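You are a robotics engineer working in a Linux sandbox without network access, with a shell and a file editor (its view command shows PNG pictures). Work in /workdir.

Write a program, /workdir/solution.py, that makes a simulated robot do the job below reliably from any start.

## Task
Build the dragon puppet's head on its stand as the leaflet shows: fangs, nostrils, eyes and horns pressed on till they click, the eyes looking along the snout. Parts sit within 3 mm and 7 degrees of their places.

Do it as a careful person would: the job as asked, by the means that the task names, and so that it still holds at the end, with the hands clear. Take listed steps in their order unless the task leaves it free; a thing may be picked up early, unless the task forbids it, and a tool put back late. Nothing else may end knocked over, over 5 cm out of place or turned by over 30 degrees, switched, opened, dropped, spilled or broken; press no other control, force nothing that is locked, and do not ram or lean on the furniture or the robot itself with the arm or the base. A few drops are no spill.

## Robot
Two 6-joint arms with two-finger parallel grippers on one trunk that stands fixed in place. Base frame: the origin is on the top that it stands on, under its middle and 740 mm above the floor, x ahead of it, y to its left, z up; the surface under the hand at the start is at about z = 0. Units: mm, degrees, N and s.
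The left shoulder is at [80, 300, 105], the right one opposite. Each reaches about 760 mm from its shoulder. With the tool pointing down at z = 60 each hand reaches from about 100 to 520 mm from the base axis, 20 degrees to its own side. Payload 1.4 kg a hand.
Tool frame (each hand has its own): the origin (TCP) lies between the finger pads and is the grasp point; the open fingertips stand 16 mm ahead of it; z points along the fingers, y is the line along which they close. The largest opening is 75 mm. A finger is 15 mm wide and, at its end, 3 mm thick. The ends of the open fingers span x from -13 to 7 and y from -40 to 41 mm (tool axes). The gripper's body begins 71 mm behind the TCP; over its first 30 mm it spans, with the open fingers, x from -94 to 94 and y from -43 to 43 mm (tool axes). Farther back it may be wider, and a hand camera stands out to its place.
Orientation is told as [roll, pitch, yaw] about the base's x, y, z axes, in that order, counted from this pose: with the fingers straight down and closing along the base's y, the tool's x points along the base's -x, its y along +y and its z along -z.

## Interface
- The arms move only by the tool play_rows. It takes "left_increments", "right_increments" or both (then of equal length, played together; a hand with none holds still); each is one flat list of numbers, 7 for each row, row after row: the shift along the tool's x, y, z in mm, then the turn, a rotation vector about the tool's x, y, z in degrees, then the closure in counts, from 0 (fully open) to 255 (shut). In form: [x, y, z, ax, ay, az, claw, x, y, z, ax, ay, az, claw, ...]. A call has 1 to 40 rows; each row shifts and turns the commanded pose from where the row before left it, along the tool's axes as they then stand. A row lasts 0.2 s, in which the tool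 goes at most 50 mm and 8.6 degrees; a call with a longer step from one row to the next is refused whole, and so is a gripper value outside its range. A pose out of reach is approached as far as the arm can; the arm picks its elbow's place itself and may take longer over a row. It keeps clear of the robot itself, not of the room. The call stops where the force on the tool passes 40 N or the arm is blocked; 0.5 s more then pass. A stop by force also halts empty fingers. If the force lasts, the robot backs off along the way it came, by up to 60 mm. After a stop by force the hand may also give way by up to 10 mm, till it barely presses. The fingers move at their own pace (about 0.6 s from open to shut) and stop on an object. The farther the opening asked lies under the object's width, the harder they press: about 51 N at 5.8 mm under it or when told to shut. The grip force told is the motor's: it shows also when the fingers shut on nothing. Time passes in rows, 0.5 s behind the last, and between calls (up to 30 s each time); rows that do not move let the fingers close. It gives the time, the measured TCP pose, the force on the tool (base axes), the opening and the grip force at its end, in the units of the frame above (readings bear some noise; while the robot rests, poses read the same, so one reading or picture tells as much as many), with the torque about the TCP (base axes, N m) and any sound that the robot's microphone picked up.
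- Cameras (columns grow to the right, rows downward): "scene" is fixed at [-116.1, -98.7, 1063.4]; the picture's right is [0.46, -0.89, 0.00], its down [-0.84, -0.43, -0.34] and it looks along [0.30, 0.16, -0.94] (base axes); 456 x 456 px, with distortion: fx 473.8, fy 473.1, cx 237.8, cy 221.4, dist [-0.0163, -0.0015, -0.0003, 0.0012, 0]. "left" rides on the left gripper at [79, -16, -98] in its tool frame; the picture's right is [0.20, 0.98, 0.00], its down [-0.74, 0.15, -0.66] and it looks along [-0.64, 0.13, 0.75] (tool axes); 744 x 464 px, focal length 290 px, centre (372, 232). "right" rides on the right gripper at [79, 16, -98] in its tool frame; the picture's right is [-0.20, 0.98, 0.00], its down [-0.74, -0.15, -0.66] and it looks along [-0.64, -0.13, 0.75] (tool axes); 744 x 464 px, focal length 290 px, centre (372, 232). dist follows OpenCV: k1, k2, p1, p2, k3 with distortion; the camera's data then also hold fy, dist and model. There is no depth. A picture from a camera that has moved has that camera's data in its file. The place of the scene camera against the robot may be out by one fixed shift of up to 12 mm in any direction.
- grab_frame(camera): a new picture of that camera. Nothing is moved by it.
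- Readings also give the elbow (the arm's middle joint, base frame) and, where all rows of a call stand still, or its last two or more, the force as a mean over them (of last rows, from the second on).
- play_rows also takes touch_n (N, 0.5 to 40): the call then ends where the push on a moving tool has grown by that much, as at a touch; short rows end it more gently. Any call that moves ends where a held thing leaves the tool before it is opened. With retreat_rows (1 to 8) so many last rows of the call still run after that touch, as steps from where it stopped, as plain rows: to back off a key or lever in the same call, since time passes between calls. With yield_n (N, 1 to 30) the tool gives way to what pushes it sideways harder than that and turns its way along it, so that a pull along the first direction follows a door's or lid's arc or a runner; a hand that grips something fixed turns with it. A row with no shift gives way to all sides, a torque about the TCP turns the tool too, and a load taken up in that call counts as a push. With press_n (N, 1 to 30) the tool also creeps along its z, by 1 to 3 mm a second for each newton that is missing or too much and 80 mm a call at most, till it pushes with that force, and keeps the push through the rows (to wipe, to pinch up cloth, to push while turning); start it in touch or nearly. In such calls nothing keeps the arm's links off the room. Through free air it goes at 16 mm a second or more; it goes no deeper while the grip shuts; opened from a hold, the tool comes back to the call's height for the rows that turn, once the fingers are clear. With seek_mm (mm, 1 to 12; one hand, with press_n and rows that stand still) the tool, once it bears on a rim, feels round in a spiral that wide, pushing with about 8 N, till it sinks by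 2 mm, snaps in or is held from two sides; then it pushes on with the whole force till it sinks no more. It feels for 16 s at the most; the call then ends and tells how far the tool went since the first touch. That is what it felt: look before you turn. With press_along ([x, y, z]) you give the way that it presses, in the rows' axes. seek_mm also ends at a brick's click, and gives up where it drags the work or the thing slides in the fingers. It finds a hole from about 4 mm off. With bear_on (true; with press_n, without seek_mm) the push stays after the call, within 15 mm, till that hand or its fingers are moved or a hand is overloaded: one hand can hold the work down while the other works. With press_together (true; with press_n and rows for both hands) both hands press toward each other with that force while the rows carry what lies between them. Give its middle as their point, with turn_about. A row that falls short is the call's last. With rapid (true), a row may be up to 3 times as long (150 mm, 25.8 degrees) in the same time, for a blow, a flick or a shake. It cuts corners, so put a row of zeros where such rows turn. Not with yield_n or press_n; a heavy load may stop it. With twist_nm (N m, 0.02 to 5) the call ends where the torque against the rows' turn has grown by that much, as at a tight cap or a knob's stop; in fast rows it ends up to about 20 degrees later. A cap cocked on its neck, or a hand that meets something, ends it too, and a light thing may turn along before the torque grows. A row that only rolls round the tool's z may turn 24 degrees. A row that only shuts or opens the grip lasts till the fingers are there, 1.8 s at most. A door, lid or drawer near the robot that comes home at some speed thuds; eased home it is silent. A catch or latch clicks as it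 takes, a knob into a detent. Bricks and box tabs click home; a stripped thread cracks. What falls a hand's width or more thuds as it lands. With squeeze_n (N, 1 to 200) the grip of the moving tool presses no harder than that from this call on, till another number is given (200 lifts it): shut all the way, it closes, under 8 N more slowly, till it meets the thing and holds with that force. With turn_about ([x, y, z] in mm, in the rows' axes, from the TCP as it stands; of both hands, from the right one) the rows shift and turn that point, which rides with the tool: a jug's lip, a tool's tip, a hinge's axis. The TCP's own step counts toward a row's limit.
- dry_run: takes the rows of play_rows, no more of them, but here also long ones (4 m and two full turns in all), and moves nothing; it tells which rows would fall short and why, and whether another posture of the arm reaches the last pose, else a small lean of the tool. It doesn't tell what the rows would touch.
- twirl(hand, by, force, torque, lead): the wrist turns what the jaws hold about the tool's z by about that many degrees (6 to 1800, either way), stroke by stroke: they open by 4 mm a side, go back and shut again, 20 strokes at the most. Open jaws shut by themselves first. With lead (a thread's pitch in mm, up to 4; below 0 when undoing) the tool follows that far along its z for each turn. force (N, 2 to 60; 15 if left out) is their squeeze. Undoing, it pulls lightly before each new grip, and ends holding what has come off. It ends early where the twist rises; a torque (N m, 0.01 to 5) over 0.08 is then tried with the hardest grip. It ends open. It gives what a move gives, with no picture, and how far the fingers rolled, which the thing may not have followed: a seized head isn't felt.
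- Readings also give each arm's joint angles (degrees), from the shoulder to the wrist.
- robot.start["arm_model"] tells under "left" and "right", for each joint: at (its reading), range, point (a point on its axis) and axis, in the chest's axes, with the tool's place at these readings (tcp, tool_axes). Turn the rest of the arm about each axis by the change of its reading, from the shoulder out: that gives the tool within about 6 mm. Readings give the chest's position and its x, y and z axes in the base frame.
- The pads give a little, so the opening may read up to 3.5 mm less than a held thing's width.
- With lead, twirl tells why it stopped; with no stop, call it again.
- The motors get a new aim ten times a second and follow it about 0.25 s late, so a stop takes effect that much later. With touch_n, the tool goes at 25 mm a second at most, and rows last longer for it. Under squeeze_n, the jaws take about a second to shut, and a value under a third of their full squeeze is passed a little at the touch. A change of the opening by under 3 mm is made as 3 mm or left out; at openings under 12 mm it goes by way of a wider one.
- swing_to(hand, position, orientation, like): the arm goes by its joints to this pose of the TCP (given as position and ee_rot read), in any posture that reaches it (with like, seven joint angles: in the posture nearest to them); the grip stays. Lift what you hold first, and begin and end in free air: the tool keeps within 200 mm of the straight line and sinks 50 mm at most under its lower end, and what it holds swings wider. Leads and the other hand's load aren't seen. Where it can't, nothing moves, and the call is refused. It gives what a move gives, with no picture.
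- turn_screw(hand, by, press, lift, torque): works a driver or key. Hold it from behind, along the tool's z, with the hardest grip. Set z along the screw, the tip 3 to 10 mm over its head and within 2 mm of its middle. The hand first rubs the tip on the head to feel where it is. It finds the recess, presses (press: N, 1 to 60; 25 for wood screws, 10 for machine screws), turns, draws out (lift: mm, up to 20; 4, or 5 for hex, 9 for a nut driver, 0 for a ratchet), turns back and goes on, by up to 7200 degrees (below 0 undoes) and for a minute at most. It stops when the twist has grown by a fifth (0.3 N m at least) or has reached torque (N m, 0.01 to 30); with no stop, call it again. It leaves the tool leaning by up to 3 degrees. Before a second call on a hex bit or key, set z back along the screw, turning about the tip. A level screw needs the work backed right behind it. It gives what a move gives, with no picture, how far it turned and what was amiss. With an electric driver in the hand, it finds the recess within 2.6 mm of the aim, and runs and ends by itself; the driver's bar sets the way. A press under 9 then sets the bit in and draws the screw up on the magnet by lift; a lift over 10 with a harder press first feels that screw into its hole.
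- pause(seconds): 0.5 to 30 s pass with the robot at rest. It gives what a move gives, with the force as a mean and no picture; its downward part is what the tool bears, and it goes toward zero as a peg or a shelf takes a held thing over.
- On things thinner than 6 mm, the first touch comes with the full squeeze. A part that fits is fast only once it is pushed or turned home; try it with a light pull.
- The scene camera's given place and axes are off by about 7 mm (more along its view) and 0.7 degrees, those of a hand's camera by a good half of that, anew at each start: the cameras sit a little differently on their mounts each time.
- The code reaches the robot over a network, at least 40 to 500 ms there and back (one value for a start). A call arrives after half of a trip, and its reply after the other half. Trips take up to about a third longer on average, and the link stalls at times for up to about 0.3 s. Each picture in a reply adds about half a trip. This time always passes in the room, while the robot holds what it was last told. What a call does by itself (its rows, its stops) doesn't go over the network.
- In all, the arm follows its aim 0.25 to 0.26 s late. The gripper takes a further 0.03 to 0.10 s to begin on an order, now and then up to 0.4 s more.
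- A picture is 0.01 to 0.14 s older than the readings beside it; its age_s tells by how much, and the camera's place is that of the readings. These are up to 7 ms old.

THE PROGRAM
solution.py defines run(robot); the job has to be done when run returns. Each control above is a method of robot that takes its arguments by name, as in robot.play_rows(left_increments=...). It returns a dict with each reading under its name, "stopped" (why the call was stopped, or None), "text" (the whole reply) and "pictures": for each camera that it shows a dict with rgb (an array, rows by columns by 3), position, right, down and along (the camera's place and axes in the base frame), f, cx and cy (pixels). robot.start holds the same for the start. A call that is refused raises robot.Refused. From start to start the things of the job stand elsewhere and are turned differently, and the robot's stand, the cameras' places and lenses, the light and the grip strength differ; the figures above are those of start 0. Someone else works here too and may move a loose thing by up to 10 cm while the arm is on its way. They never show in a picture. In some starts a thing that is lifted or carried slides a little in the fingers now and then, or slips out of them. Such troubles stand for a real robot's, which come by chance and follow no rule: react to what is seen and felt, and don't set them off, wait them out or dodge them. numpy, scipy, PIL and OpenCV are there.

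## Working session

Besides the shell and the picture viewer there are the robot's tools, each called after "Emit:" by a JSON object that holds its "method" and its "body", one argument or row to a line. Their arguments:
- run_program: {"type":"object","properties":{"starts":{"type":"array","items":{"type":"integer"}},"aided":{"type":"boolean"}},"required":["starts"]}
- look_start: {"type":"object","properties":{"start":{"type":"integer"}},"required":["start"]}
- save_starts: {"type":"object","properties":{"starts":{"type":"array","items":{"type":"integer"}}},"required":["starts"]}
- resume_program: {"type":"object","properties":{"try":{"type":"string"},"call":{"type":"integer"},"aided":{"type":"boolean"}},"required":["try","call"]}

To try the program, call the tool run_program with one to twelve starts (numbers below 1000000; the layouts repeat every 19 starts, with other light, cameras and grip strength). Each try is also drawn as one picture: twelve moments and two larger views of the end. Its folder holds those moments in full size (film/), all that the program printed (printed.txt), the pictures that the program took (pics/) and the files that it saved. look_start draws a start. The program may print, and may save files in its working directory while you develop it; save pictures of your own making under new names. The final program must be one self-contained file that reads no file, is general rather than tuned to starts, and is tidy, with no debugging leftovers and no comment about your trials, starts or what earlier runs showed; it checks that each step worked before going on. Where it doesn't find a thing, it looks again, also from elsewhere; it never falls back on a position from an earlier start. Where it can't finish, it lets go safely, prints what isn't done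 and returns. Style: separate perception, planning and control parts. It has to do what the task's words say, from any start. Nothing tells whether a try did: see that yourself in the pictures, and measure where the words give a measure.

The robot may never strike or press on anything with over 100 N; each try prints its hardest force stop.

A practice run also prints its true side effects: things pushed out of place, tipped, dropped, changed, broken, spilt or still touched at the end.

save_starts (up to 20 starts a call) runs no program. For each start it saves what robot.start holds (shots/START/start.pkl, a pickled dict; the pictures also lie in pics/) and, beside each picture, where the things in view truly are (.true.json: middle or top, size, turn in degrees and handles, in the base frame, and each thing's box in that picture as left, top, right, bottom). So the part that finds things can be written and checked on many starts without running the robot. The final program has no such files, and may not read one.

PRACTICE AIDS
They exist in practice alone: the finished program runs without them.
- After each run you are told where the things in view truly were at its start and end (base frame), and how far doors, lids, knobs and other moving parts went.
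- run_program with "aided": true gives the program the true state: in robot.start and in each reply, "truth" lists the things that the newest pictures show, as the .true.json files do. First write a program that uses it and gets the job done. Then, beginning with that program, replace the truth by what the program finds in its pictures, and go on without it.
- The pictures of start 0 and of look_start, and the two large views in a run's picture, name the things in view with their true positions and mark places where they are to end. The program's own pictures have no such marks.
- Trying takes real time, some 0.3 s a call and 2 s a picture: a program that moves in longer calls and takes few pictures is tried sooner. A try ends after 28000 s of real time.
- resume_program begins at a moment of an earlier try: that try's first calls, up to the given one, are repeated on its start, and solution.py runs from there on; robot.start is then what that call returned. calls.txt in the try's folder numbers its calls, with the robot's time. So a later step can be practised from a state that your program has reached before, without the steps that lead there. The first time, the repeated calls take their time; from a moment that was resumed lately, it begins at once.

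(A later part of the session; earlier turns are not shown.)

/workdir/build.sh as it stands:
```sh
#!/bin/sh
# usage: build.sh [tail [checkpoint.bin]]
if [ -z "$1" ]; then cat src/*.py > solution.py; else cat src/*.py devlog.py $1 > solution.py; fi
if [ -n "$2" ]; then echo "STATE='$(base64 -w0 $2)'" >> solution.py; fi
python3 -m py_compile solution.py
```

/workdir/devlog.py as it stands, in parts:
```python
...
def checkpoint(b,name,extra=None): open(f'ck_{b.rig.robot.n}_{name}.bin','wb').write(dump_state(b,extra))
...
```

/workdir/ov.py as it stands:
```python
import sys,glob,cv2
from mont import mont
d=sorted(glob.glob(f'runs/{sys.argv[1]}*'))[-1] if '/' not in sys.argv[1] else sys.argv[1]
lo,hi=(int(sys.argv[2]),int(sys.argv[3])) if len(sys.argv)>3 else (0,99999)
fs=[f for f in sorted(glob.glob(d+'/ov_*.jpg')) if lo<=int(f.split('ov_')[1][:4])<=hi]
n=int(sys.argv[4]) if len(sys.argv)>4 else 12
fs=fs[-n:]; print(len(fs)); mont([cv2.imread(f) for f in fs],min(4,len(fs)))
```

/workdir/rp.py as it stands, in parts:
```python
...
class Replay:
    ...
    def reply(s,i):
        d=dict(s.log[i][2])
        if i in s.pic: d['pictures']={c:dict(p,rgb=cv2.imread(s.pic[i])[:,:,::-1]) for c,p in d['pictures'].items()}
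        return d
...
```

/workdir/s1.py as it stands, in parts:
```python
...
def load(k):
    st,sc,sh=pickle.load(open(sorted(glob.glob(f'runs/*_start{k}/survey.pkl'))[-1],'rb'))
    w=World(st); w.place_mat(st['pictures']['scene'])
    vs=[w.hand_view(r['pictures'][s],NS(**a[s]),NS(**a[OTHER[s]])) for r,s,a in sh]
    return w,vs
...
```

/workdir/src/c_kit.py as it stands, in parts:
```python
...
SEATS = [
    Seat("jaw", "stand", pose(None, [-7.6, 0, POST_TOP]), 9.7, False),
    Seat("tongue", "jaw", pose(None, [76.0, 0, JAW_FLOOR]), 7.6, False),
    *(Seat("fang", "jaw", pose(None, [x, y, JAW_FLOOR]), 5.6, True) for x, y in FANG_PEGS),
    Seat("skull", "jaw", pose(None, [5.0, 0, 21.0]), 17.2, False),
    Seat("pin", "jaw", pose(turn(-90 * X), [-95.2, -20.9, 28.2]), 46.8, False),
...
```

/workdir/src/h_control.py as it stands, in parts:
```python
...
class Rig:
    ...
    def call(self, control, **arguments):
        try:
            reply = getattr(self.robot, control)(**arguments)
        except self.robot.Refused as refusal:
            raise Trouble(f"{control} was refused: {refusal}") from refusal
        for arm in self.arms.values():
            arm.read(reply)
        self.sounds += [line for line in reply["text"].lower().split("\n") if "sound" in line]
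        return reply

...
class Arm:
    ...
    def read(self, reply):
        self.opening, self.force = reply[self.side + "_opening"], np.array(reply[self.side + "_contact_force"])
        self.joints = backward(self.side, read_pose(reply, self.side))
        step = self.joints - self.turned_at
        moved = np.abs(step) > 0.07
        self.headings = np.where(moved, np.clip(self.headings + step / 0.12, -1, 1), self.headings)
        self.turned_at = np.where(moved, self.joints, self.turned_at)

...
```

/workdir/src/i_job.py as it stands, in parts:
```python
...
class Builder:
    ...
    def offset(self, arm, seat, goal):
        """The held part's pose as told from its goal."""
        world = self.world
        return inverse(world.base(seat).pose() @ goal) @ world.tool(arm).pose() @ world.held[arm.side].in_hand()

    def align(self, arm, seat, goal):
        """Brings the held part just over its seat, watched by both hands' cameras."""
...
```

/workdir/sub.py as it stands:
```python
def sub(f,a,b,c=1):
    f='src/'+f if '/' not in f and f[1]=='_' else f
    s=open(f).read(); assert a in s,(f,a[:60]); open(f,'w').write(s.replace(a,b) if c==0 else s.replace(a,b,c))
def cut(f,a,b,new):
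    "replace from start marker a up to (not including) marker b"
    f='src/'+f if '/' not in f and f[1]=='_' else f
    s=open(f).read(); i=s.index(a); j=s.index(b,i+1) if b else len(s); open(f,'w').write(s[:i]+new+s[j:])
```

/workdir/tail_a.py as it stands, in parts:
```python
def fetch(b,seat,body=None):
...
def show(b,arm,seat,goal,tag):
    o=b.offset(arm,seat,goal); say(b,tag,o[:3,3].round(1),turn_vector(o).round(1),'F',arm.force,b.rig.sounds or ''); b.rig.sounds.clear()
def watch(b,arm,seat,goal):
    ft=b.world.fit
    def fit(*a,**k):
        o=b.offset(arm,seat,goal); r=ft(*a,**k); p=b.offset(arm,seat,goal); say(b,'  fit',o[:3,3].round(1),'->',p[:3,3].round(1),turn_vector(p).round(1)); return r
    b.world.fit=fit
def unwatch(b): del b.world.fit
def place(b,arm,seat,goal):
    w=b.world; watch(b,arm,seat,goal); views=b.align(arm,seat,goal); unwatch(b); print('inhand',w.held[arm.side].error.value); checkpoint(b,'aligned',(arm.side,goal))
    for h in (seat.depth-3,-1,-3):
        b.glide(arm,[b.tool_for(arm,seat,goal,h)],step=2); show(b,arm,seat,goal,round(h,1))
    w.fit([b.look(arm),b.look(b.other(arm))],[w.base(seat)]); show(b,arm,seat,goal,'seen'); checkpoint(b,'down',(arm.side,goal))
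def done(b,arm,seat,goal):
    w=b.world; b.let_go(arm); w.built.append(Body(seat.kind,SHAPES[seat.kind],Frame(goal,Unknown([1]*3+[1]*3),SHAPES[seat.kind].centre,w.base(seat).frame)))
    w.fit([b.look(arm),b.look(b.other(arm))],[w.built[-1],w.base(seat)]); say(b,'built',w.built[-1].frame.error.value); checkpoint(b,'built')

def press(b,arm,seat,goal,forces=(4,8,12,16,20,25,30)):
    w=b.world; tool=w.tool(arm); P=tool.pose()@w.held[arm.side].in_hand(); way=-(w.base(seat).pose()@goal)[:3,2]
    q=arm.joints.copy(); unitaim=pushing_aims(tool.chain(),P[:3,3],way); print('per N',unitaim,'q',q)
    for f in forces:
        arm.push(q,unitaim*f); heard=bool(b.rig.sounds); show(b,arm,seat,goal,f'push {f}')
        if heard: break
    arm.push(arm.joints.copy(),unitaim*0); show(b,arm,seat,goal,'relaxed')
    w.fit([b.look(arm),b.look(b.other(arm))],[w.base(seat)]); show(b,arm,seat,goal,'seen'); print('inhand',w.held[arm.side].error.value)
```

Emit:
{"method": "resume_program", "body": {
  "try": "017_start0",
  "call": 132
}}

```text
start 0: the program ran to its end; ended at 512 s after 85 calls; force stops 0; side effects: none; picture: runs/018_start0/film.png
truly, at the start (base frame, mm): lower jaw middle [345.0, 372.0, 28.0], turned -90.0 degrees; red tongue middle [198.0, 429.0, 14.0], turned -120.0 degrees; dragon skull middle [440.0, 379.0, 44.0], turned -90.0 degrees; yellow locking pin middle [328.0, -61.0, 15.0], turned -108.0 degrees; orange snout crest middle [410.0, -145.0, 31.0], turned -90.0 degrees; red neck frill middle [465.0, -195.0, 48.0], turned -90.0 degrees; purple ear middle [410.0, -220.0, 36.0], turned -90.0 degrees; purple ear middle [410.0, -270.0, 36.0], turned -90.0 degrees; white fang middle [298.0, 338.0, 15.0], turned -34.0 degrees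; white fang middle [217.0, 43.0, 15.0], turned 46.0 degrees; white fang middle [208.0, 295.0, 15.0], turned -4.0 degrees; lime nostril middle [151.0, -183.0, 6.0], turned 71.0 degrees; round eye middle [358.0, -363.0, 13.0], turned 84.0 degrees; yellow horn middle [295.0, -100.0, 15.0], turned 65.0 degrees; lime nostril middle [328.0, -162.0, 15.0], turned 37.0 degrees; round eye middle [338.0, -268.0, 22.0], turned -21.0 degrees
truly, at the end (base frame, mm): lower jaw middle [370.0, 87.0, 83.0], turned -90.0 degrees; red tongue middle [370.0, 162.0, 87.0], turned -90.0 degrees; dragon skull middle [440.0, 379.0, 44.0], turned -90.0 degrees; yellow locking pin middle [328.0, -61.0, 15.0], turned -108.0 degrees; red neck frill middle [465.0, -195.0, 48.0], turned -90.0 degrees; purple ear middle [410.0, -220.0, 36.0], turned -90.0 degrees; purple ear middle [410.0, -270.0, 36.0], turned -90.0 degrees; white fang middle [298.0, 338.0, 15.0], turned -34.0 degrees; white fang middle [387.0, 143.0, 91.0], turned 56.0 degrees; white fang middle [208.0, 295.0, 15.0], turned -4.0 degrees; lime nostril middle [151.0, -183.0, 6.0], turned 71.0 degrees; round eye middle [358.0, -363.0, 13.0], turned 84.0 degrees; yellow horn middle [295.0, -100.0, 15.0], turned 65.0 degrees; yellow horn middle [247.0, -207.0, 15.0], turned -47.0 degrees; head stand middle [370.0, 95.0, 42.0], turned -90.0 degrees; blue felt board middle [350.0, 95.0, 15.0], turned -90.0 degrees
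[136] built [-0.13 -0.01 -0.41 -0.68 -0.16  0.44]
[143] fang at [211.14  48.44  15.84] settle -0.8
[143] left mat 5.9 lean 15 48
[156] picked 10.4
[168] fang at [295.76 458.69  18.01] settle -0.0
[168] left seat 2.4 lean 9 10
[185] picked 10.6
[187]   fit [ 0.3 -3.1 17.7] -> [ 0.8 -2.2 19.1] [-0.5 -1.   0.3]
[189]   fit [ 0.8 -2.2 19.1] -> [ 1.3 -2.2 19.8] [-0.3  0.1  0.2]
[194]   fit [0.1 0.  7.3] -> [-0.   0.8  7.2] [ 0.2  1.  -0.2]
[198]   fit [-0.1  0.1  7.9] -> [-0.  -0.1  7.9] [0.1 0.5 0.2]
inhand [ 0.12 -1.27 -0.05  0.73  0.05 -1.69]
[199] 2.6 [ 0.2 -0.2  3. ] [-0.1 -0.   0.1] F [ 0.  -0.1  0.3] 
[200] -1 [-0.2 -0.1  1.2] [-0.1  0.1  0.1] F [ 0.1 -0.9  1.9] 
[201] -3 [-0.2 -0.1  1.2] [-0.1  0.1  0.1] F [ 2.4 -0.2  2.9] 
[203] seen [-0.2 -0.   1.3] [-0.1 -0.3  0.2] F [ 2.4 -0.2  2.9] 
per N [ 0.    0.24  0.17 -0.05  0.04  0.  ] q [26.27 19.68 85.35 63.94 94.5  21.44]
[204] push 4 [-0.1  0.3  0.6] [-0.2 -0.5  0.2] F [0.1 0.7 4.1] 
[205] push 8 [-0.3  0.2 -0.1] [-0.2 -0.5  0.3] F [0.6 0.5 7.8] 
[206] push 12 [ 0.1 -0.2 -1.8] [-0.3 -0.7  0.4] F [ 0.1 -0.5 12. ] 
[207] push 16 [ 0.2  0.2 -2.1] [-0.2 -0.8  0.3] F [-1.1  0.5 13.9] 
[208] push 20 [ 0.2  0.2 -3. ] [-0.3 -0.7  0.3] F [-0.3  0.1 19. ] 
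[209] push 25 [ 0.5  0.2 -3.9] [-0.3 -0.9  0.2] F [ 0.3  0.5 22.8] 
[210] push 30 [ 1.1 -0.7 -6.3] [-0.5 -1.5  0.3] F [ 0.4  0.1 26. ] 
[211] relaxed [-0.5  0.2 -0.5] [-0.2 -0.8  0.3] F [-1.3  0.6  1.1] 
[213] seen [ 0.4 -0.1  0.1] [-0.5 -1.7  0.2] F [-1.3  0.6  1.1] 
inhand [-0.13  2.36  0.02  0.49  0.05 -1.53]
[217] built [-0.55  0.19 -0.06  0.16 -0.02  0.47]
cpu 5 calls 217
```

```bash
cd /workdir; python3 - <<'E'
import pickle,collections
L=pickle.load(open('runs/018_start0/log.pkl','rb'))
c=collections.Counter(k for l in L for k in l[2]); print(c)
for i,l in enumerate(L):
    x=[t for t in l[2]['text'].split('\n') if not t.startswith(('t:','left_','right_','chest','taken','left joints','right joints'))]
    if x: print(i+133,x,{k:v for k,v in l[2].items() if c[k]<10})
E
python3 ov.py 018 143 220 16
```

```text
Counter({'stopped': 85, 'text': 85, 'pictures': 85, 't': 58, 'left_position': 58, 'left_ee_rot': 58, 'left_contact_force': 58, 'left_moment': 58, 'left_opening': 58, 'left_gripper_force': 58, 'left_joint angles': 58, 'left_elbow': 58, 'right_position': 58, 'right_ee_rot': 58, 'right_contact_force': 58, 'right_moment': 58, 'right_opening': 58, 'right_gripper_force': 58, 'right_joint angles': 58, 'right_elbow': 58, 'chest position': 58, 'chest axes': 58, 'left_mean force': 57, 'right_mean force': 57, "left joints allow a turn about the tool's z of": 52, 'taken': 27, "right joints allow a turn about the tool's z of": 6, 'heard': 1})
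206 ['heard: snap'] {'heard': 'snap'}
16
```

View /workdir/tmp/a.png

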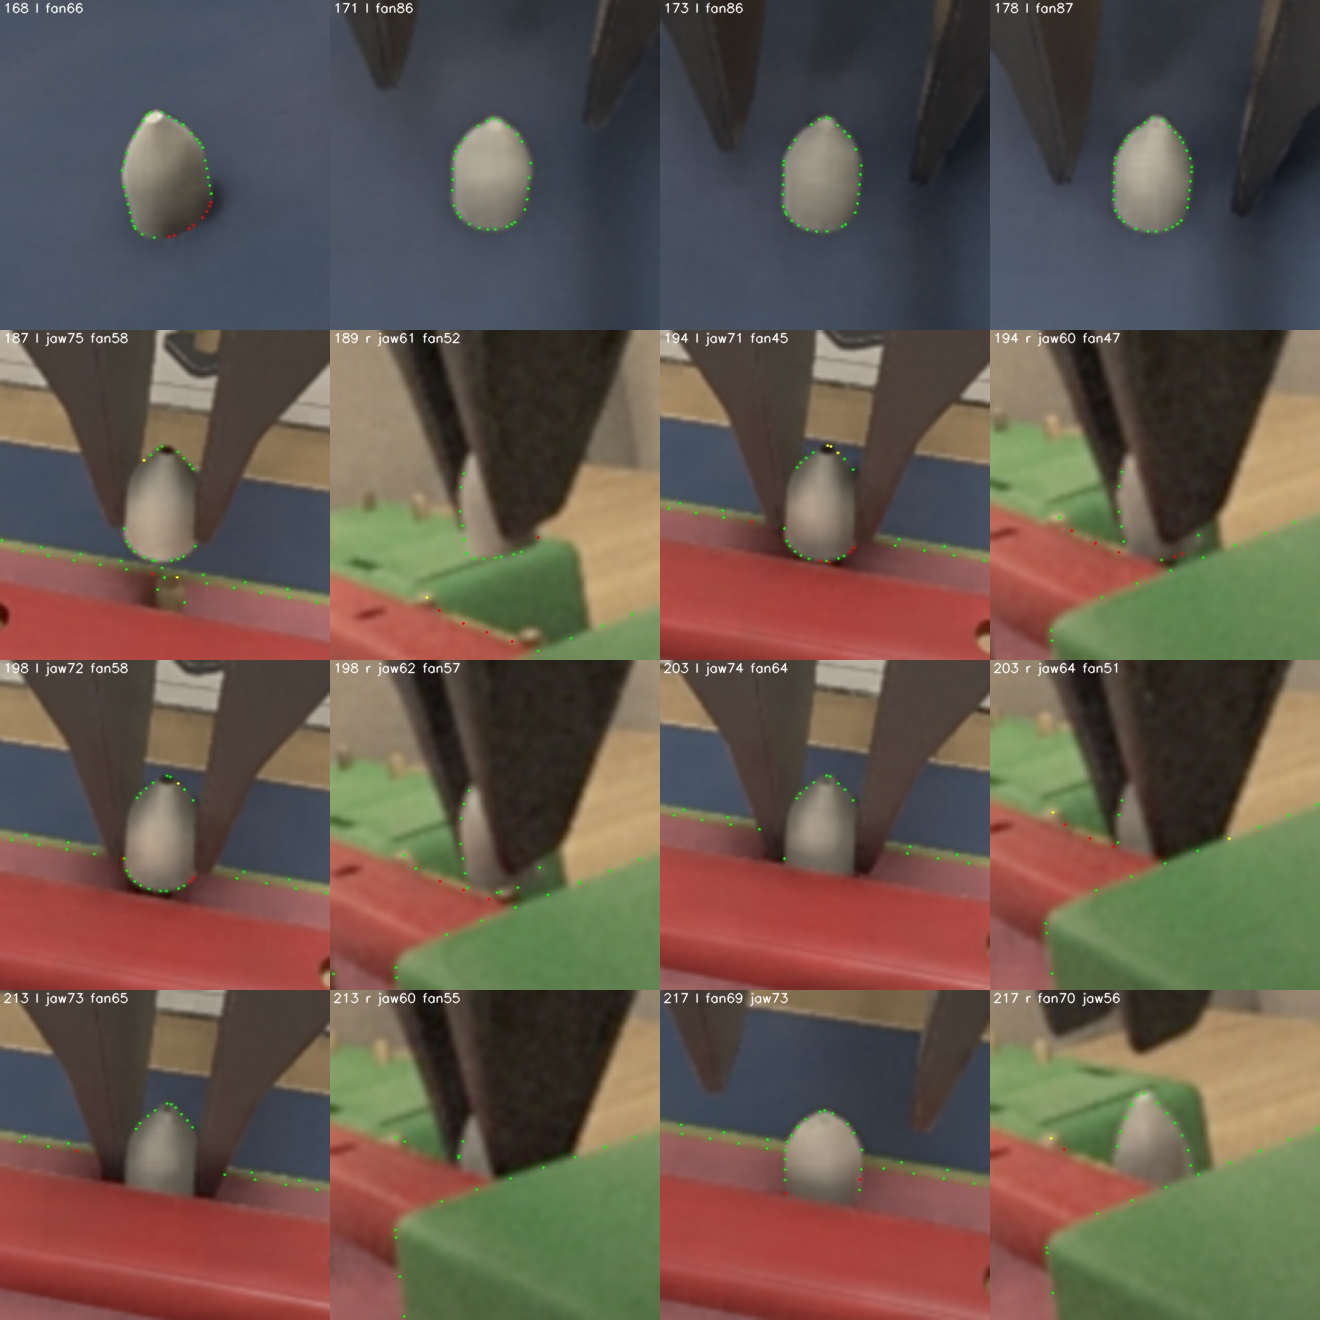

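```bash
cd /workdir; python3 - <<'E'
from sub import *
cut('h_control.py','        self.sounds +=','        return reply','''        self.sounds += [reply["heard"]] if reply.get("heard") else []
''')
s=open('tail_a.py').read()
s=s.replace("watch(b,arm,seat,goal); views=b.align(arm,seat,goal); unwatch(b); print('inhand',w.held[arm.side].error.value);","views=b.align(arm,seat,goal); show(b,arm,seat,goal,'aligned');")
s=s.replace("for h in (seat.depth-3,-1,-3):","for h in (-2,):").replace("(4,8,12,16,20,25,30)","(7,13,19,25,30)")
s+='''
def through(b,seats):
    for seat in seats:
        arm,c,goal=fetch(b,seat); checkpoint(b,'picked',(arm.side,goal)); place(b,arm,seat,goal)
        z=b.offset(arm,seat,goal)[2,3]
        if z>seat.depth-2: return
        if seat.clicks: press(b,arm,seat,goal)
        elif z>1: press(b,arm,seat,goal,(5,10,15))
        if b.offset(arm,seat,goal)[2,3]>3: return
        done(b,arm,seat,goal)
'''
open('tail_a.py','w').write(s)
E
cat tail_a.py > tail_b.py; cat >> tail_b.py <<'E'
@guarded
def run(b,extra):
    through(b,SEATS[3:])
E
./build.sh tail_b.py runs/018_start0/ck_217_built.bin
```

```text
(no output)
```

Emit:
{"method": "resume_program", "body": {
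  "try": "018_start0",
  "call": 217
}}

```text
start 0: the program ran to its end; ended at 706 s after 84 calls; force stops 0; side effects: none; picture: runs/019_start0/film.png
truly, at the start (base frame, mm): lower jaw middle [345.0, 372.0, 28.0], turned -90.0 degrees; red tongue middle [198.0, 429.0, 14.0], turned -120.0 degrees; dragon skull middle [440.0, 379.0, 44.0], turned -90.0 degrees; yellow locking pin middle [328.0, -61.0, 15.0], turned -108.0 degrees; orange snout crest middle [410.0, -145.0, 31.0], turned -90.0 degrees; red neck frill middle [465.0, -195.0, 48.0], turned -90.0 degrees; purple ear middle [410.0, -220.0, 36.0], turned -90.0 degrees; purple ear middle [410.0, -270.0, 36.0], turned -90.0 degrees; white fang middle [298.0, 338.0, 15.0], turned -34.0 degrees; white fang middle [217.0, 43.0, 15.0], turned 46.0 degrees; white fang middle [208.0, 295.0, 15.0], turned -4.0 degrees; lime nostril middle [151.0, -183.0, 6.0], turned 71.0 degrees; round eye middle [358.0, -363.0, 13.0], turned 84.0 degrees; yellow horn middle [295.0, -100.0, 15.0], turned 65.0 degrees; lime nostril middle [328.0, -162.0, 15.0], turned 37.0 degrees; round eye middle [338.0, -268.0, 22.0], turned -21.0 degrees
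truly, at the end (base frame, mm): lower jaw middle [374.0, 88.0, 89.0], turned -88.0 degrees; red tongue middle [372.0, 164.0, 88.0], turned -88.0 degrees; dragon skull middle [440.0, 379.0, 44.0], turned -90.0 degrees; yellow locking pin middle [328.0, -61.0, 15.0], turned -108.0 degrees; orange snout crest middle [410.0, -145.0, 31.0], turned -90.0 degrees; red neck frill middle [465.0, -195.0, 48.0], turned -90.0 degrees; purple ear middle [410.0, -220.0, 36.0], turned -90.0 degrees; purple ear middle [410.0, -270.0, 36.0], turned -90.0 degrees; white fang middle [388.0, 185.0, 90.0], turned 46.0 degrees; white fang middle [515.0, 383.0, 6.0], turned -98.0 degrees; white fang middle [389.0, 145.0, 92.0], turned 58.0 degrees; white fang middle [208.0, 295.0, 15.0], turned -4.0 degrees; lime nostril middle [151.0, -183.0, 6.0], turned 71.0 degrees; round eye middle [358.0, -363.0, 13.0], turned 84.0 degrees; yellow horn middle [295.0, -100.0, 15.0], turned 65.0 degrees; lime nostril middle [328.0, -162.0, 15.0], turned 37.0 degrees
0.3
[224] left mat 5.6 lean 17 46
[239] picked 10.4
[251] fang at [323.05 475.19  17.85] settle 0.2
[251] left seat 2.2 lean 1 0
[263] picked 10.8
[279] aligned [0.4 0.2 8.3] [-0.1  0.1  0.2] F [-0.3 -0.2 -0.4] 
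[280] -2 [0.  0.4 1.2] [-0.1  0.2  0.1] F [ 1.7 -0.4  3.7] 
[282] seen [0.4 0.1 1.3] [0.1 0.2 0.2] F [ 1.7 -0.4  3.7] 
per N [ 0.    0.22  0.15 -0.28  0.08 -0.  ] q [18.87 25.26 78.74 73.7  90.26 13.95]
[283] push 7 [-0.1 -0.4  0. ] [-0.2  0.3  0.5] F [-0.7  0.1  5.7] 
[284] push 13 [-1.5 -1.5 -2.8] [-0.6  0.4  0.4] F [-0.7  1.2 10.1] 
[285] push 19 [-2.3 -2.  -4.7] [-0.9  0.4  0.2] F [ 0.1  0.2 13.7] 
[286] push 25 [-2.7 -2.5 -6.7] [-1.   0.3 -0. ] F [-0.4  1.  19.2] 
[287] push 30 [-3.6 -2.7 -8.6] [-1.2  0.  -0.1] F [-0.4  2.  22.9] 
[288] relaxed [-3.  -2.5 -3.5] [-1.1  0.3 -0.1] F [ 0.4 -0.8  4.8] 
[290] seen [-2.5 -0.7 -2.4] [-2.7 -5.4 -2. ] F [ 0.4 -0.8  4.8] 
inhand [ 0.17  4.5  -0.   -0.71  0.35 -0.6 ]
[294] built [-0.5   0.   -0.03  0.61 -0.17  1.22]
 ~~~~~~~~~^^^^^^^^^^
  File "solution.py", line 2167, in inspect
    views = self.tour([(arm.side, joints) for joints in postures], ROOMY)
  File "solution.py", line 2143, in tour
    self.travel(arm, goal, room)
    ~~~~~~~~~~~^^^^^^^^^^^^^^^^^
  File "solution.py", line 2118, in travel
    arm.follow(find_path(self.space(arm), arm.joints, goal, arm.opening, load, room))
    ~~~~~~~~~~^^^^^^^^^^^^^^^^^^^^^^^^^^^^^^^^^^^^^^^^^^^^^^^^^^^^^^^^^^^^^^^^^^^^^^^
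  File "solution.py", line 2060, in follow
    self.play(np.vstack([self.paced(a, b, step, 0.7) for a, b in zip(corners, corners[1:])]), rest=2)
    ~~~~~~~~~^^^^^^^^^^^^^^^^^^^^^^^^^^^^^^^^^^^^^^^^^^^^^^^^^^^^^^^^^^^^^^^^^^^^^^^^^^^^^^^^^^^^^^^^
  File "solution.py", line 2041, in play
    raise Trouble(f"the {self.side} arm was stopped: {reply['stopped'] or 'out of reach'}")
<run_path>.Trouble: the left arm was stopped: out of reach

t: 705.8
left_position: [235.9, 344.8, 76.0]
left_ee_rot: [20.9, -49.6, -44.8]
left_contact_force: [0.8, 0.8, 4.2]
left_moment: [0.08, 0.49, 0.04]
left_opening: 25.9
left_gripper_force: 0.1
left_joint angles: [-43.1, -54.6, 0.0, 155.0, 47.3, 45.7, -64.7]
left_elbow: [-82.0, 167.1, 258.0]
left hand out of reach, approached as far as the arm can: row 27 (row 27: the arm would meet the robot's body; short by 4.0 mm and 1.0 degrees)
right_position: [160.1, -573.7, 376.6]
right_ee_rot: [0.1, -55.4, -69.9]
right_contact_force: [0.1, 0.4, 0.5]
right_moment: [0.01, 0.0, 0.03]
right_opening: 75.1
right
cpu 5 calls 301
```

```bash
cd /workdir && wc -l src/*.py *.py && cat build.sh
```

```text
   207 src/a_geometry.py
   140 src/b_solids.py
   239 src/c_kit.py
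   391 src/d_fitting.py
   226 src/d_search.py
   273 src/e_world.py
   253 src/f_space.py
   226 src/g_grasping.py
   137 src/h_control.py
   164 src/i_job.py
    17 an1.py
     8 an2.py
    33 an3.py
    28 col0.py
    16 dev.py
    59 devlog.py
    15 dv.py
    29 fit1.py
    36 fit2.py
    20 fit3.py
    42 gen.py
    41 gen2.py
    40 kin.py
    31 lib0.py
    13 main0.py
    19 mont.py
    25 ortho.py
     7 ov.py
    28 p1.py
    11 p2.py
    52 pfit.py
    59 pkit.py
    22 rp.py
    32 s1.py
    36 s2.py
    10 s3.py
    43 s4.py
    12 s5.py
    11 s6.py
    16 s7.py
    35 sfm1.py
    75 sfm2.py
    25 sim0.py
  2363 solution.py
     7 sub.py
     9 t1.py
     2 t2.py
    15 t3.py
    19 t4.py
    44 tail_a.py
    47 tail_b.py
     9 tail_survey.py
    10 tail_x.py
     9 v.py
    12 x1.py
    19 x2.py
  5767 total
#!/bin/sh
# usage: build.sh [tail [checkpoint.bin]]
if [ -z "$1" ]; then cat src/*.py > solution.py; else cat src/*.py devlog.py $1 > solution.py; fi
if [ -n "$2" ]; then echo "STATE='$(base64 -w0 $2)'" >> solution.py; fi
python3 -m py_compile solution.py
```

```bash
cd /workdir && cat src/a_geometry.py src/b_solids.py
```

```text
"""Builds the dragon puppet's head on its stand with two arms.

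Parts of the program, in order: geometry and kinematics, the kit's shapes,
perception, planning, control, and the job itself. Units are mm, degrees, N.
"""
import collections
import functools
import itertools
import math
import time

import cv2
import numpy as np
from scipy.optimize import least_squares
from scipy.spatial import ConvexHull, cKDTree
from scipy.spatial.transform import Rotation

# ======================================================================
# Geometry and kinematics
# ======================================================================

X, Y, Z = np.eye(3)
SIDES = ("left", "right")
SIGN = {"left": 1, "right": -1}
OTHER = {"left": "right", "right": "left"}
RANDOM = np.random.default_rng(0)
TOOL_DOWN = np.diag([-1.0, 1.0, -1.0])

ARM_BASE = np.array([60.0, 300.0, 105.0])
SHOULDER, UPPER_ARM, FOREARM, WRIST, HAND, TCP_OFFSET = 20.0, 264.0, 252.25, 74.0, 166.3, 44.0
ELBOW_BEND = 13.77
JOINT_LOW = np.array([-100.0, -88.0, 24.0, -88.0, 10.0, -118.0])
JOINT_HIGH = np.array([100.0, 118.0, 175.0, 88.0, 170.0, 118.0])
STIFFNESS = np.radians([80.0, 80.0, 80.0, 10.0, 10.0, 10.0])


class Trouble(Exception):
    """A step did not come off and has to be tried anew or given up."""


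def unit(v):
    v = np.asarray(v, float)
    return v / np.maximum(np.linalg.norm(v, axis=-1, keepdims=True), 1e-12)


def norm(v):
    return np.linalg.norm(v, axis=-1)


def turn(vector):
    """Rotation matrix of a rotation vector in degrees."""
    return cv2.Rodrigues(np.radians(np.asarray(vector, float)))[0]


def turn_vector(rotation):
    return Rotation.from_matrix(rotation[..., :3, :3]).as_rotvec(degrees=True)


def angle_between(a, b):
    return math.degrees(math.acos(np.clip(unit(a) @ unit(b), -1, 1)))


def turn_onto(a, b):
    """Smallest rotation that takes direction a to direction b."""
    axis = np.cross(a, b)
    if norm(axis) < 1e-9:
        axis = np.cross(a, X if abs(unit(a)[0]) < 0.9 else Y)
    return turn(unit(axis) * angle_between(a, b))


def pose(rotation=None, position=(0, 0, 0)):
    out = np.eye(4)
    if rotation is not None:
        out[:3, :3] = rotation
    out[:3, 3] = position
    return out


def shifted(frame, shift):
    return pose(frame[:3, :3], frame[:3, 3] + shift)


def turned_about(frame, rotation, point):
    return pose(rotation @ frame[:3, :3], point + rotation @ (frame[:3, 3] - point))


def inverse(frame):
    return pose(frame[:3, :3].T, -frame[:3, :3].T @ frame[:3, 3])


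def apply(frame, points):
    return np.asarray(points, float) @ frame[:3, :3].T + frame[:3, 3]


def blend(a, b, share):
    rotation = a[:3, :3] @ turn(turn_vector(a[:3, :3].T @ b[:3, :3]) * share)
    return pose(rotation, a[:3, 3] + (b[:3, 3] - a[:3, 3]) * share)


def gap(a, b):
    """Distance and angle between two poses."""
    return norm(a[:3, 3] - b[:3, 3]), norm(turn_vector(a[:3, :3].T @ b[:3, :3]))


def arm_base(side):
    return ARM_BASE * [1, SIGN[side], 1]


def forward(side, joints):
    """Tool poses, and points and axes of the six joints, for joint angles of shape (..., 6)."""
    s = SIGN[side]
    q = np.radians(joints)[..., None]
    heading = -s * q[..., 0, :]
    out = np.cos(heading) * X + np.sin(heading) * Y
    across = np.cos(heading) * Y - np.sin(heading) * X

    def leaning(angle):
        return np.sin(angle) * out + np.cos(angle) * Z

    pitch = q[..., 1, :] + q[..., 2, :] + q[..., 3, :]
    base = arm_base(side) + 0 * out
    shoulder = base + SHOULDER * out
    elbow = shoulder + UPPER_ARM * leaning(q[..., 1, :])
    wrist = elbow + FOREARM * leaning(q[..., 1, :] + q[..., 2, :] - math.radians(ELBOW_BEND))
    hand = wrist + WRIST * leaning(pitch)
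    swing, roll = s * (q[..., 4, :] - math.pi / 2), -s * q[..., 5, :]
    hinge = leaning(pitch + math.pi / 2)
    z = np.cos(swing) * leaning(pitch) + np.sin(swing) * across
    sideways = np.cos(swing) * across - np.sin(swing) * leaning(pitch)
    x = np.cos(roll) * hinge + np.sin(roll) * sideways
    y = np.cos(roll) * sideways - np.sin(roll) * hinge
    tool = np.zeros(out.shape[:-1] + (4, 4))
    tool[..., :3, :] = np.stack([x, y, z, hand + HAND * z + TCP_OFFSET * x], -1)
    tool[..., 3, 3] = 1
    points = np.stack([base, shoulder, elbow, wrist, hand, hand], -2)
    axes = np.stack([-s * Z + 0 * out, across, across, across, -s * hinge, -s * z], -2)
    return tool, points, axes


def backward(side, tool):
    """Joint angles for tool poses of shape (..., 4, 4); out of reach, the elbow comes out straight."""
    s = SIGN[side]
    x, z = tool[..., :3, 0], tool[..., :3, 2]
    hand = tool[..., :3, 3] - HAND * z - TCP_OFFSET * x - arm_base(side)
    heading = np.arctan2(hand[..., 1], hand[..., 0])
    cos, sin = np.cos(heading), np.sin(heading)
    z_out, z_across = z[..., 0] * cos + z[..., 1] * sin, z[..., 1] * cos - z[..., 0] * sin
    x_out, x_across = x[..., 0] * cos + x[..., 1] * sin, x[..., 1] * cos - x[..., 0] * sin
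    swing = np.arcsin(np.clip(z_across, -1, 1))
    pitch = np.arctan2(z_out, z[..., 2]) % (2 * math.pi)
    x_along = x_out * np.sin(pitch) + x[..., 2] * np.cos(pitch)
    roll = np.arctan2(np.cos(swing) * x_across - np.sin(swing) * x_along,
                      x_out * np.cos(pitch) - x[..., 2] * np.sin(pitch))
    reach = np.hypot(hand[..., 0], hand[..., 1]) - SHOULDER - WRIST * np.sin(pitch)
    height = hand[..., 2] - WRIST * np.cos(pitch)
    bend = np.arccos(np.clip((reach ** 2 + height ** 2 - UPPER_ARM ** 2 - FOREARM ** 2)
                             / (2 * UPPER_ARM * FOREARM), -1, 1))
    shoulder = np.arctan2(reach, height) - np.arctan2(FOREARM * np.sin(bend), UPPER_ARM + FOREARM * np.cos(bend))
    elbow = bend + math.radians(ELBOW_BEND)
    return np.degrees(np.stack([-s * heading, shoulder, elbow, pitch - shoulder - elbow,
                                math.pi / 2 + s * swing, -s * roll], -1))


def joint_margin(joints):
    return np.minimum(joints - JOINT_LOW, JOINT_HIGH - joints).min(-1)


def joint_torques(chain, point, force):
    """Torques (N m) that a force at a point of the tool puts on the joints."""
    _, points, axes = chain
    lever = np.asarray(point)[..., None, :] - points
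    return (np.cross(lever, np.asarray(force)[..., None, :]) * axes).sum(-1) / 1000


def weight_torques(side, joints):
    """Torques (N m) of the arm's own weight."""
    tool, points, axes = forward(side, joints)
    _, shoulder, elbow, wrist, hand, _ = np.moveaxis(points, -2, 0)
    camera = tool[..., :3, 3] + tool[..., :3, :3] @ [79.0, 0.0, -98.0]
    masses = ((1.0, (shoulder + 2 * elbow) / 3, 2), (1.0, (elbow + 2 * wrist) / 3, 3), (0.4, hand, 4),
              (0.7, hand + 70 * tool[..., :3, 2], 6), (0.08, camera, 6))
    total = 0
    for mass, centre, joints_before in masses:
        torque = (np.cross(centre[..., None, :] - points, -Z) * axes).sum(-1)
        total = total + mass * 9.81e-3 * torque * (np.arange(6) < joints_before)
    return total


def frames_along(z, towards):
    """Rotations with the given z axes whose x axes lie as near as can be to towards."""
    z = unit(z)
    y = unit(np.cross(z, towards))
    return np.stack([np.cross(y, z), y, np.broadcast_to(z, y.shape)], -1)


def poses(rotations, positions):
    out = np.zeros(np.broadcast_shapes(rotations.shape[:-2], np.shape(positions)[:-1]) + (4, 4))
    out[..., :3, :3], out[..., :3, 3], out[..., 3, 3] = rotations, positions, 1
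    return out


def moved_by(frames, shifts):
    return poses(frames[..., :3, :3], frames[..., :3, 3] + shifts)


def turns_about(axis, angles):
    return Rotation.from_rotvec(np.asarray(angles, float)[:, None] * axis, degrees=True).as_matrix()


# ======================================================================
# The kit's shapes
# ======================================================================

class Hull:
    """A convex piece of a thing. Its outline is looked for in pictures if it has a paint."""

    def __init__(self, points, paint=None):
        points = np.asarray(points, float)
        hull = ConvexHull(points)
        self.paint = paint
        self.points = points[hull.vertices]
        self.centre = (self.points.min(0) + self.points.max(0)) / 2
        self.inside = self.points.mean(0)
        self.radius = norm(self.points - self.centre).max()
        self.planes = np.unique(hull.equations.round(4), axis=0)
        face, corner = np.nonzero(hull.neighbors > np.arange(len(hull.neighbors))[:, None])
        first, second = hull.equations[face], hull.equations[hull.neighbors[face, corner]]
        real = (first[:, :3] * second[:, :3]).sum(1) < 1 - 1e-7
        self.faces = first[real], second[real]
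        self.ends = tuple(points[hull.simplices[face, (corner + k) % 3]][real] for k in (1, 2))
        self.triangles = points[hull.simplices]
        self.half = np.ptp(self.points, axis=0) / 2
        diagonal = np.abs(self.points - self.centre)[:, :2].sum(1).max()
        self.rounding = min((self.half[:2].sum() - diagonal) / (2 - math.sqrt(2)), self.half[:2].min())

    def outline(self, eye):
        """The edges that bound the piece as seen from eye, each with a point on its inner side."""
        first, second = (plane[:, :3] @ eye + plane[:, 3] > 0 for plane in self.faces)
        start, end = (points[first != second] for points in self.ends)
        return start, end, np.broadcast_to(self.inside, start.shape)

    def blocks(self, eye, points):
        """Whether the piece lies between eye and each of the points."""
        at_eye = self.planes[:, :3] @ eye + self.planes[:, 3]
        at_point = points @ self.planes[:, :3].T + self.planes[:, 3]
        crossing = at_eye / np.where(np.abs(at_eye - at_point) < 1e-9, 1e-9, at_eye - at_point)
        enter = np.where(at_eye > 0, np.where(at_point < at_eye, crossing, np.inf), 0).max(1)
        leave = np.where((at_eye <= 0) & (at_point > 0), crossing, 1).min(1)
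        return enter < leave

    def skin(self, spacing):
        """Points spread over the piece, its corners and edges first."""
        count = int(norm(self.triangles - np.roll(self.triangles, 1, 1)).max() / spacing * 2) + 2
        shares = np.array([(i, j, count - i - j) for i in range(count + 1) for j in range(count + 1 - i)]) / count
        points = np.einsum("sk,tkd->tsd", shares, self.triangles).reshape(-1, 3)
        points = points[np.argsort(-norm((points - self.centre) / self.half))]
        tree, open_, kept = cKDTree(points), np.ones(len(points), bool), []
        while open_.any():
            kept.append(points[open_.argmax()])
            open_[tree.query_ball_point(kept[-1], 0.8 * spacing)] = False
        return np.array(kept)


class Mark:
    """A line on a flat face, with the given paint on its left as seen from outside."""

    def __init__(self, points, facing, paint, closed=True):
        points = np.asarray(points, float)
        self.paint = paint
        self.facing = unit(facing)
        self.start, self.end = points, np.roll(points, -1, 0)
        if not closed:
            self.start, self.end = self.start[:-1], self.end[:-1]
        self.inside = self.start + unit(np.cross(self.facing, self.end - self.start))

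    def outline(self, eye):
        seen = unit(eye - self.start) @ self.facing > 0.17
        return self.start[seen], self.end[seen], self.inside[seen]


def rounded(x0, x1, half_width, back, front=None, inset=0.0):
    """Counter-clockwise outline of a rectangle with rounded corners at its back (x0) and front (x1)."""
    front = back if front is None else front
    out = []
    for quarter, (radius, sx, sy) in enumerate(((front, 1, 1), (back, -1, 1), (back, -1, -1), (front, 1, -1))):
        r = max(radius - inset, 0.05)
        centre = np.array([(x1 if sx > 0 else x0) - sx * (inset + r), sy * (half_width - inset - r)])
        angles = np.radians(90 * quarter + np.linspace(0, 90, 7))
        out.append(centre + r * np.c_[np.cos(angles), np.sin(angles)])
    return np.vstack(out)


def rectangle(x0, x1, y0, y1):
    return np.array([(x0, y0), (x1, y0), (x1, y1), (x0, y1)], float)


def circle(radius, x=0.0, y=0.0, count=28):
    angles = np.arange(count) * 2 * math.pi / count
    return radius * (1 + 3.3 / count ** 2) * np.c_[np.cos(angles), np.sin(angles)] + [x, y]


def level(outline, z):
    return np.c_[outline, np.full(len(outline), z)]


def block(x0, x1, y0, y1, z0, z1):
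    return np.array(list(itertools.product((x0, x1), (y0, y1), (z0, z1))), float)


def slab(x0, x1, half_width, z0, z1, back, front, below, above):
    """Points of a rounded slab whose lower and upper edges have the given fillets."""
    rings = []
    for angle in np.radians([0, 30, 60, 90]):
        rise, inset = 1 - math.sin(angle), 1 - math.cos(angle)
        rings.append(level(rounded(x0, x1, half_width, back, front, below * inset), z0 + below * rise))
        rings.append(level(rounded(x0, x1, half_width, back, front, above * inset), z1 - above * rise))
    return np.vstack(rings)


def lathe(profile, x=0.0, y=0.0, count=28):
    """Points of a turned piece, from (radius, height) pairs."""
    return np.vstack([level(circle(r, x, y, count), z) for r, z in profile])


def facing_mark(outline, centre, facing, paint):
    """A mark whose flat outline is laid on the face through centre."""
    return Mark(level(outline, 0.0) @ turn_onto(Z, np.asarray(facing, float)).T + centre, facing, paint)


class Shape:
    """Convex pieces and marks in a thing's own axes."""

    def __init__(self, hulls, marks=()):
        self.hulls, self.marks = list(hulls), list(marks)
        self.points = np.vstack([hull.points for hull in self.hulls])
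        self.low, self.high = self.points.min(0), self.points.max(0)
        self.centre = (self.low + self.high) / 2
        self.radius = norm(self.points - self.centre).max()

    def outside(self, points):
        """About how far points lie outside."""
        return np.min([(points @ hull.planes[:, :3].T + hull.planes[:, 3]).max(-1) for hull in self.hulls], 0)

    @functools.cache
    def balls(self, spacing, radius):
        """The surface as a cloud of balls: x, y, z, radius."""
        return level(np.vstack([hull.skin(spacing) for hull in self.hulls]), radius)
```

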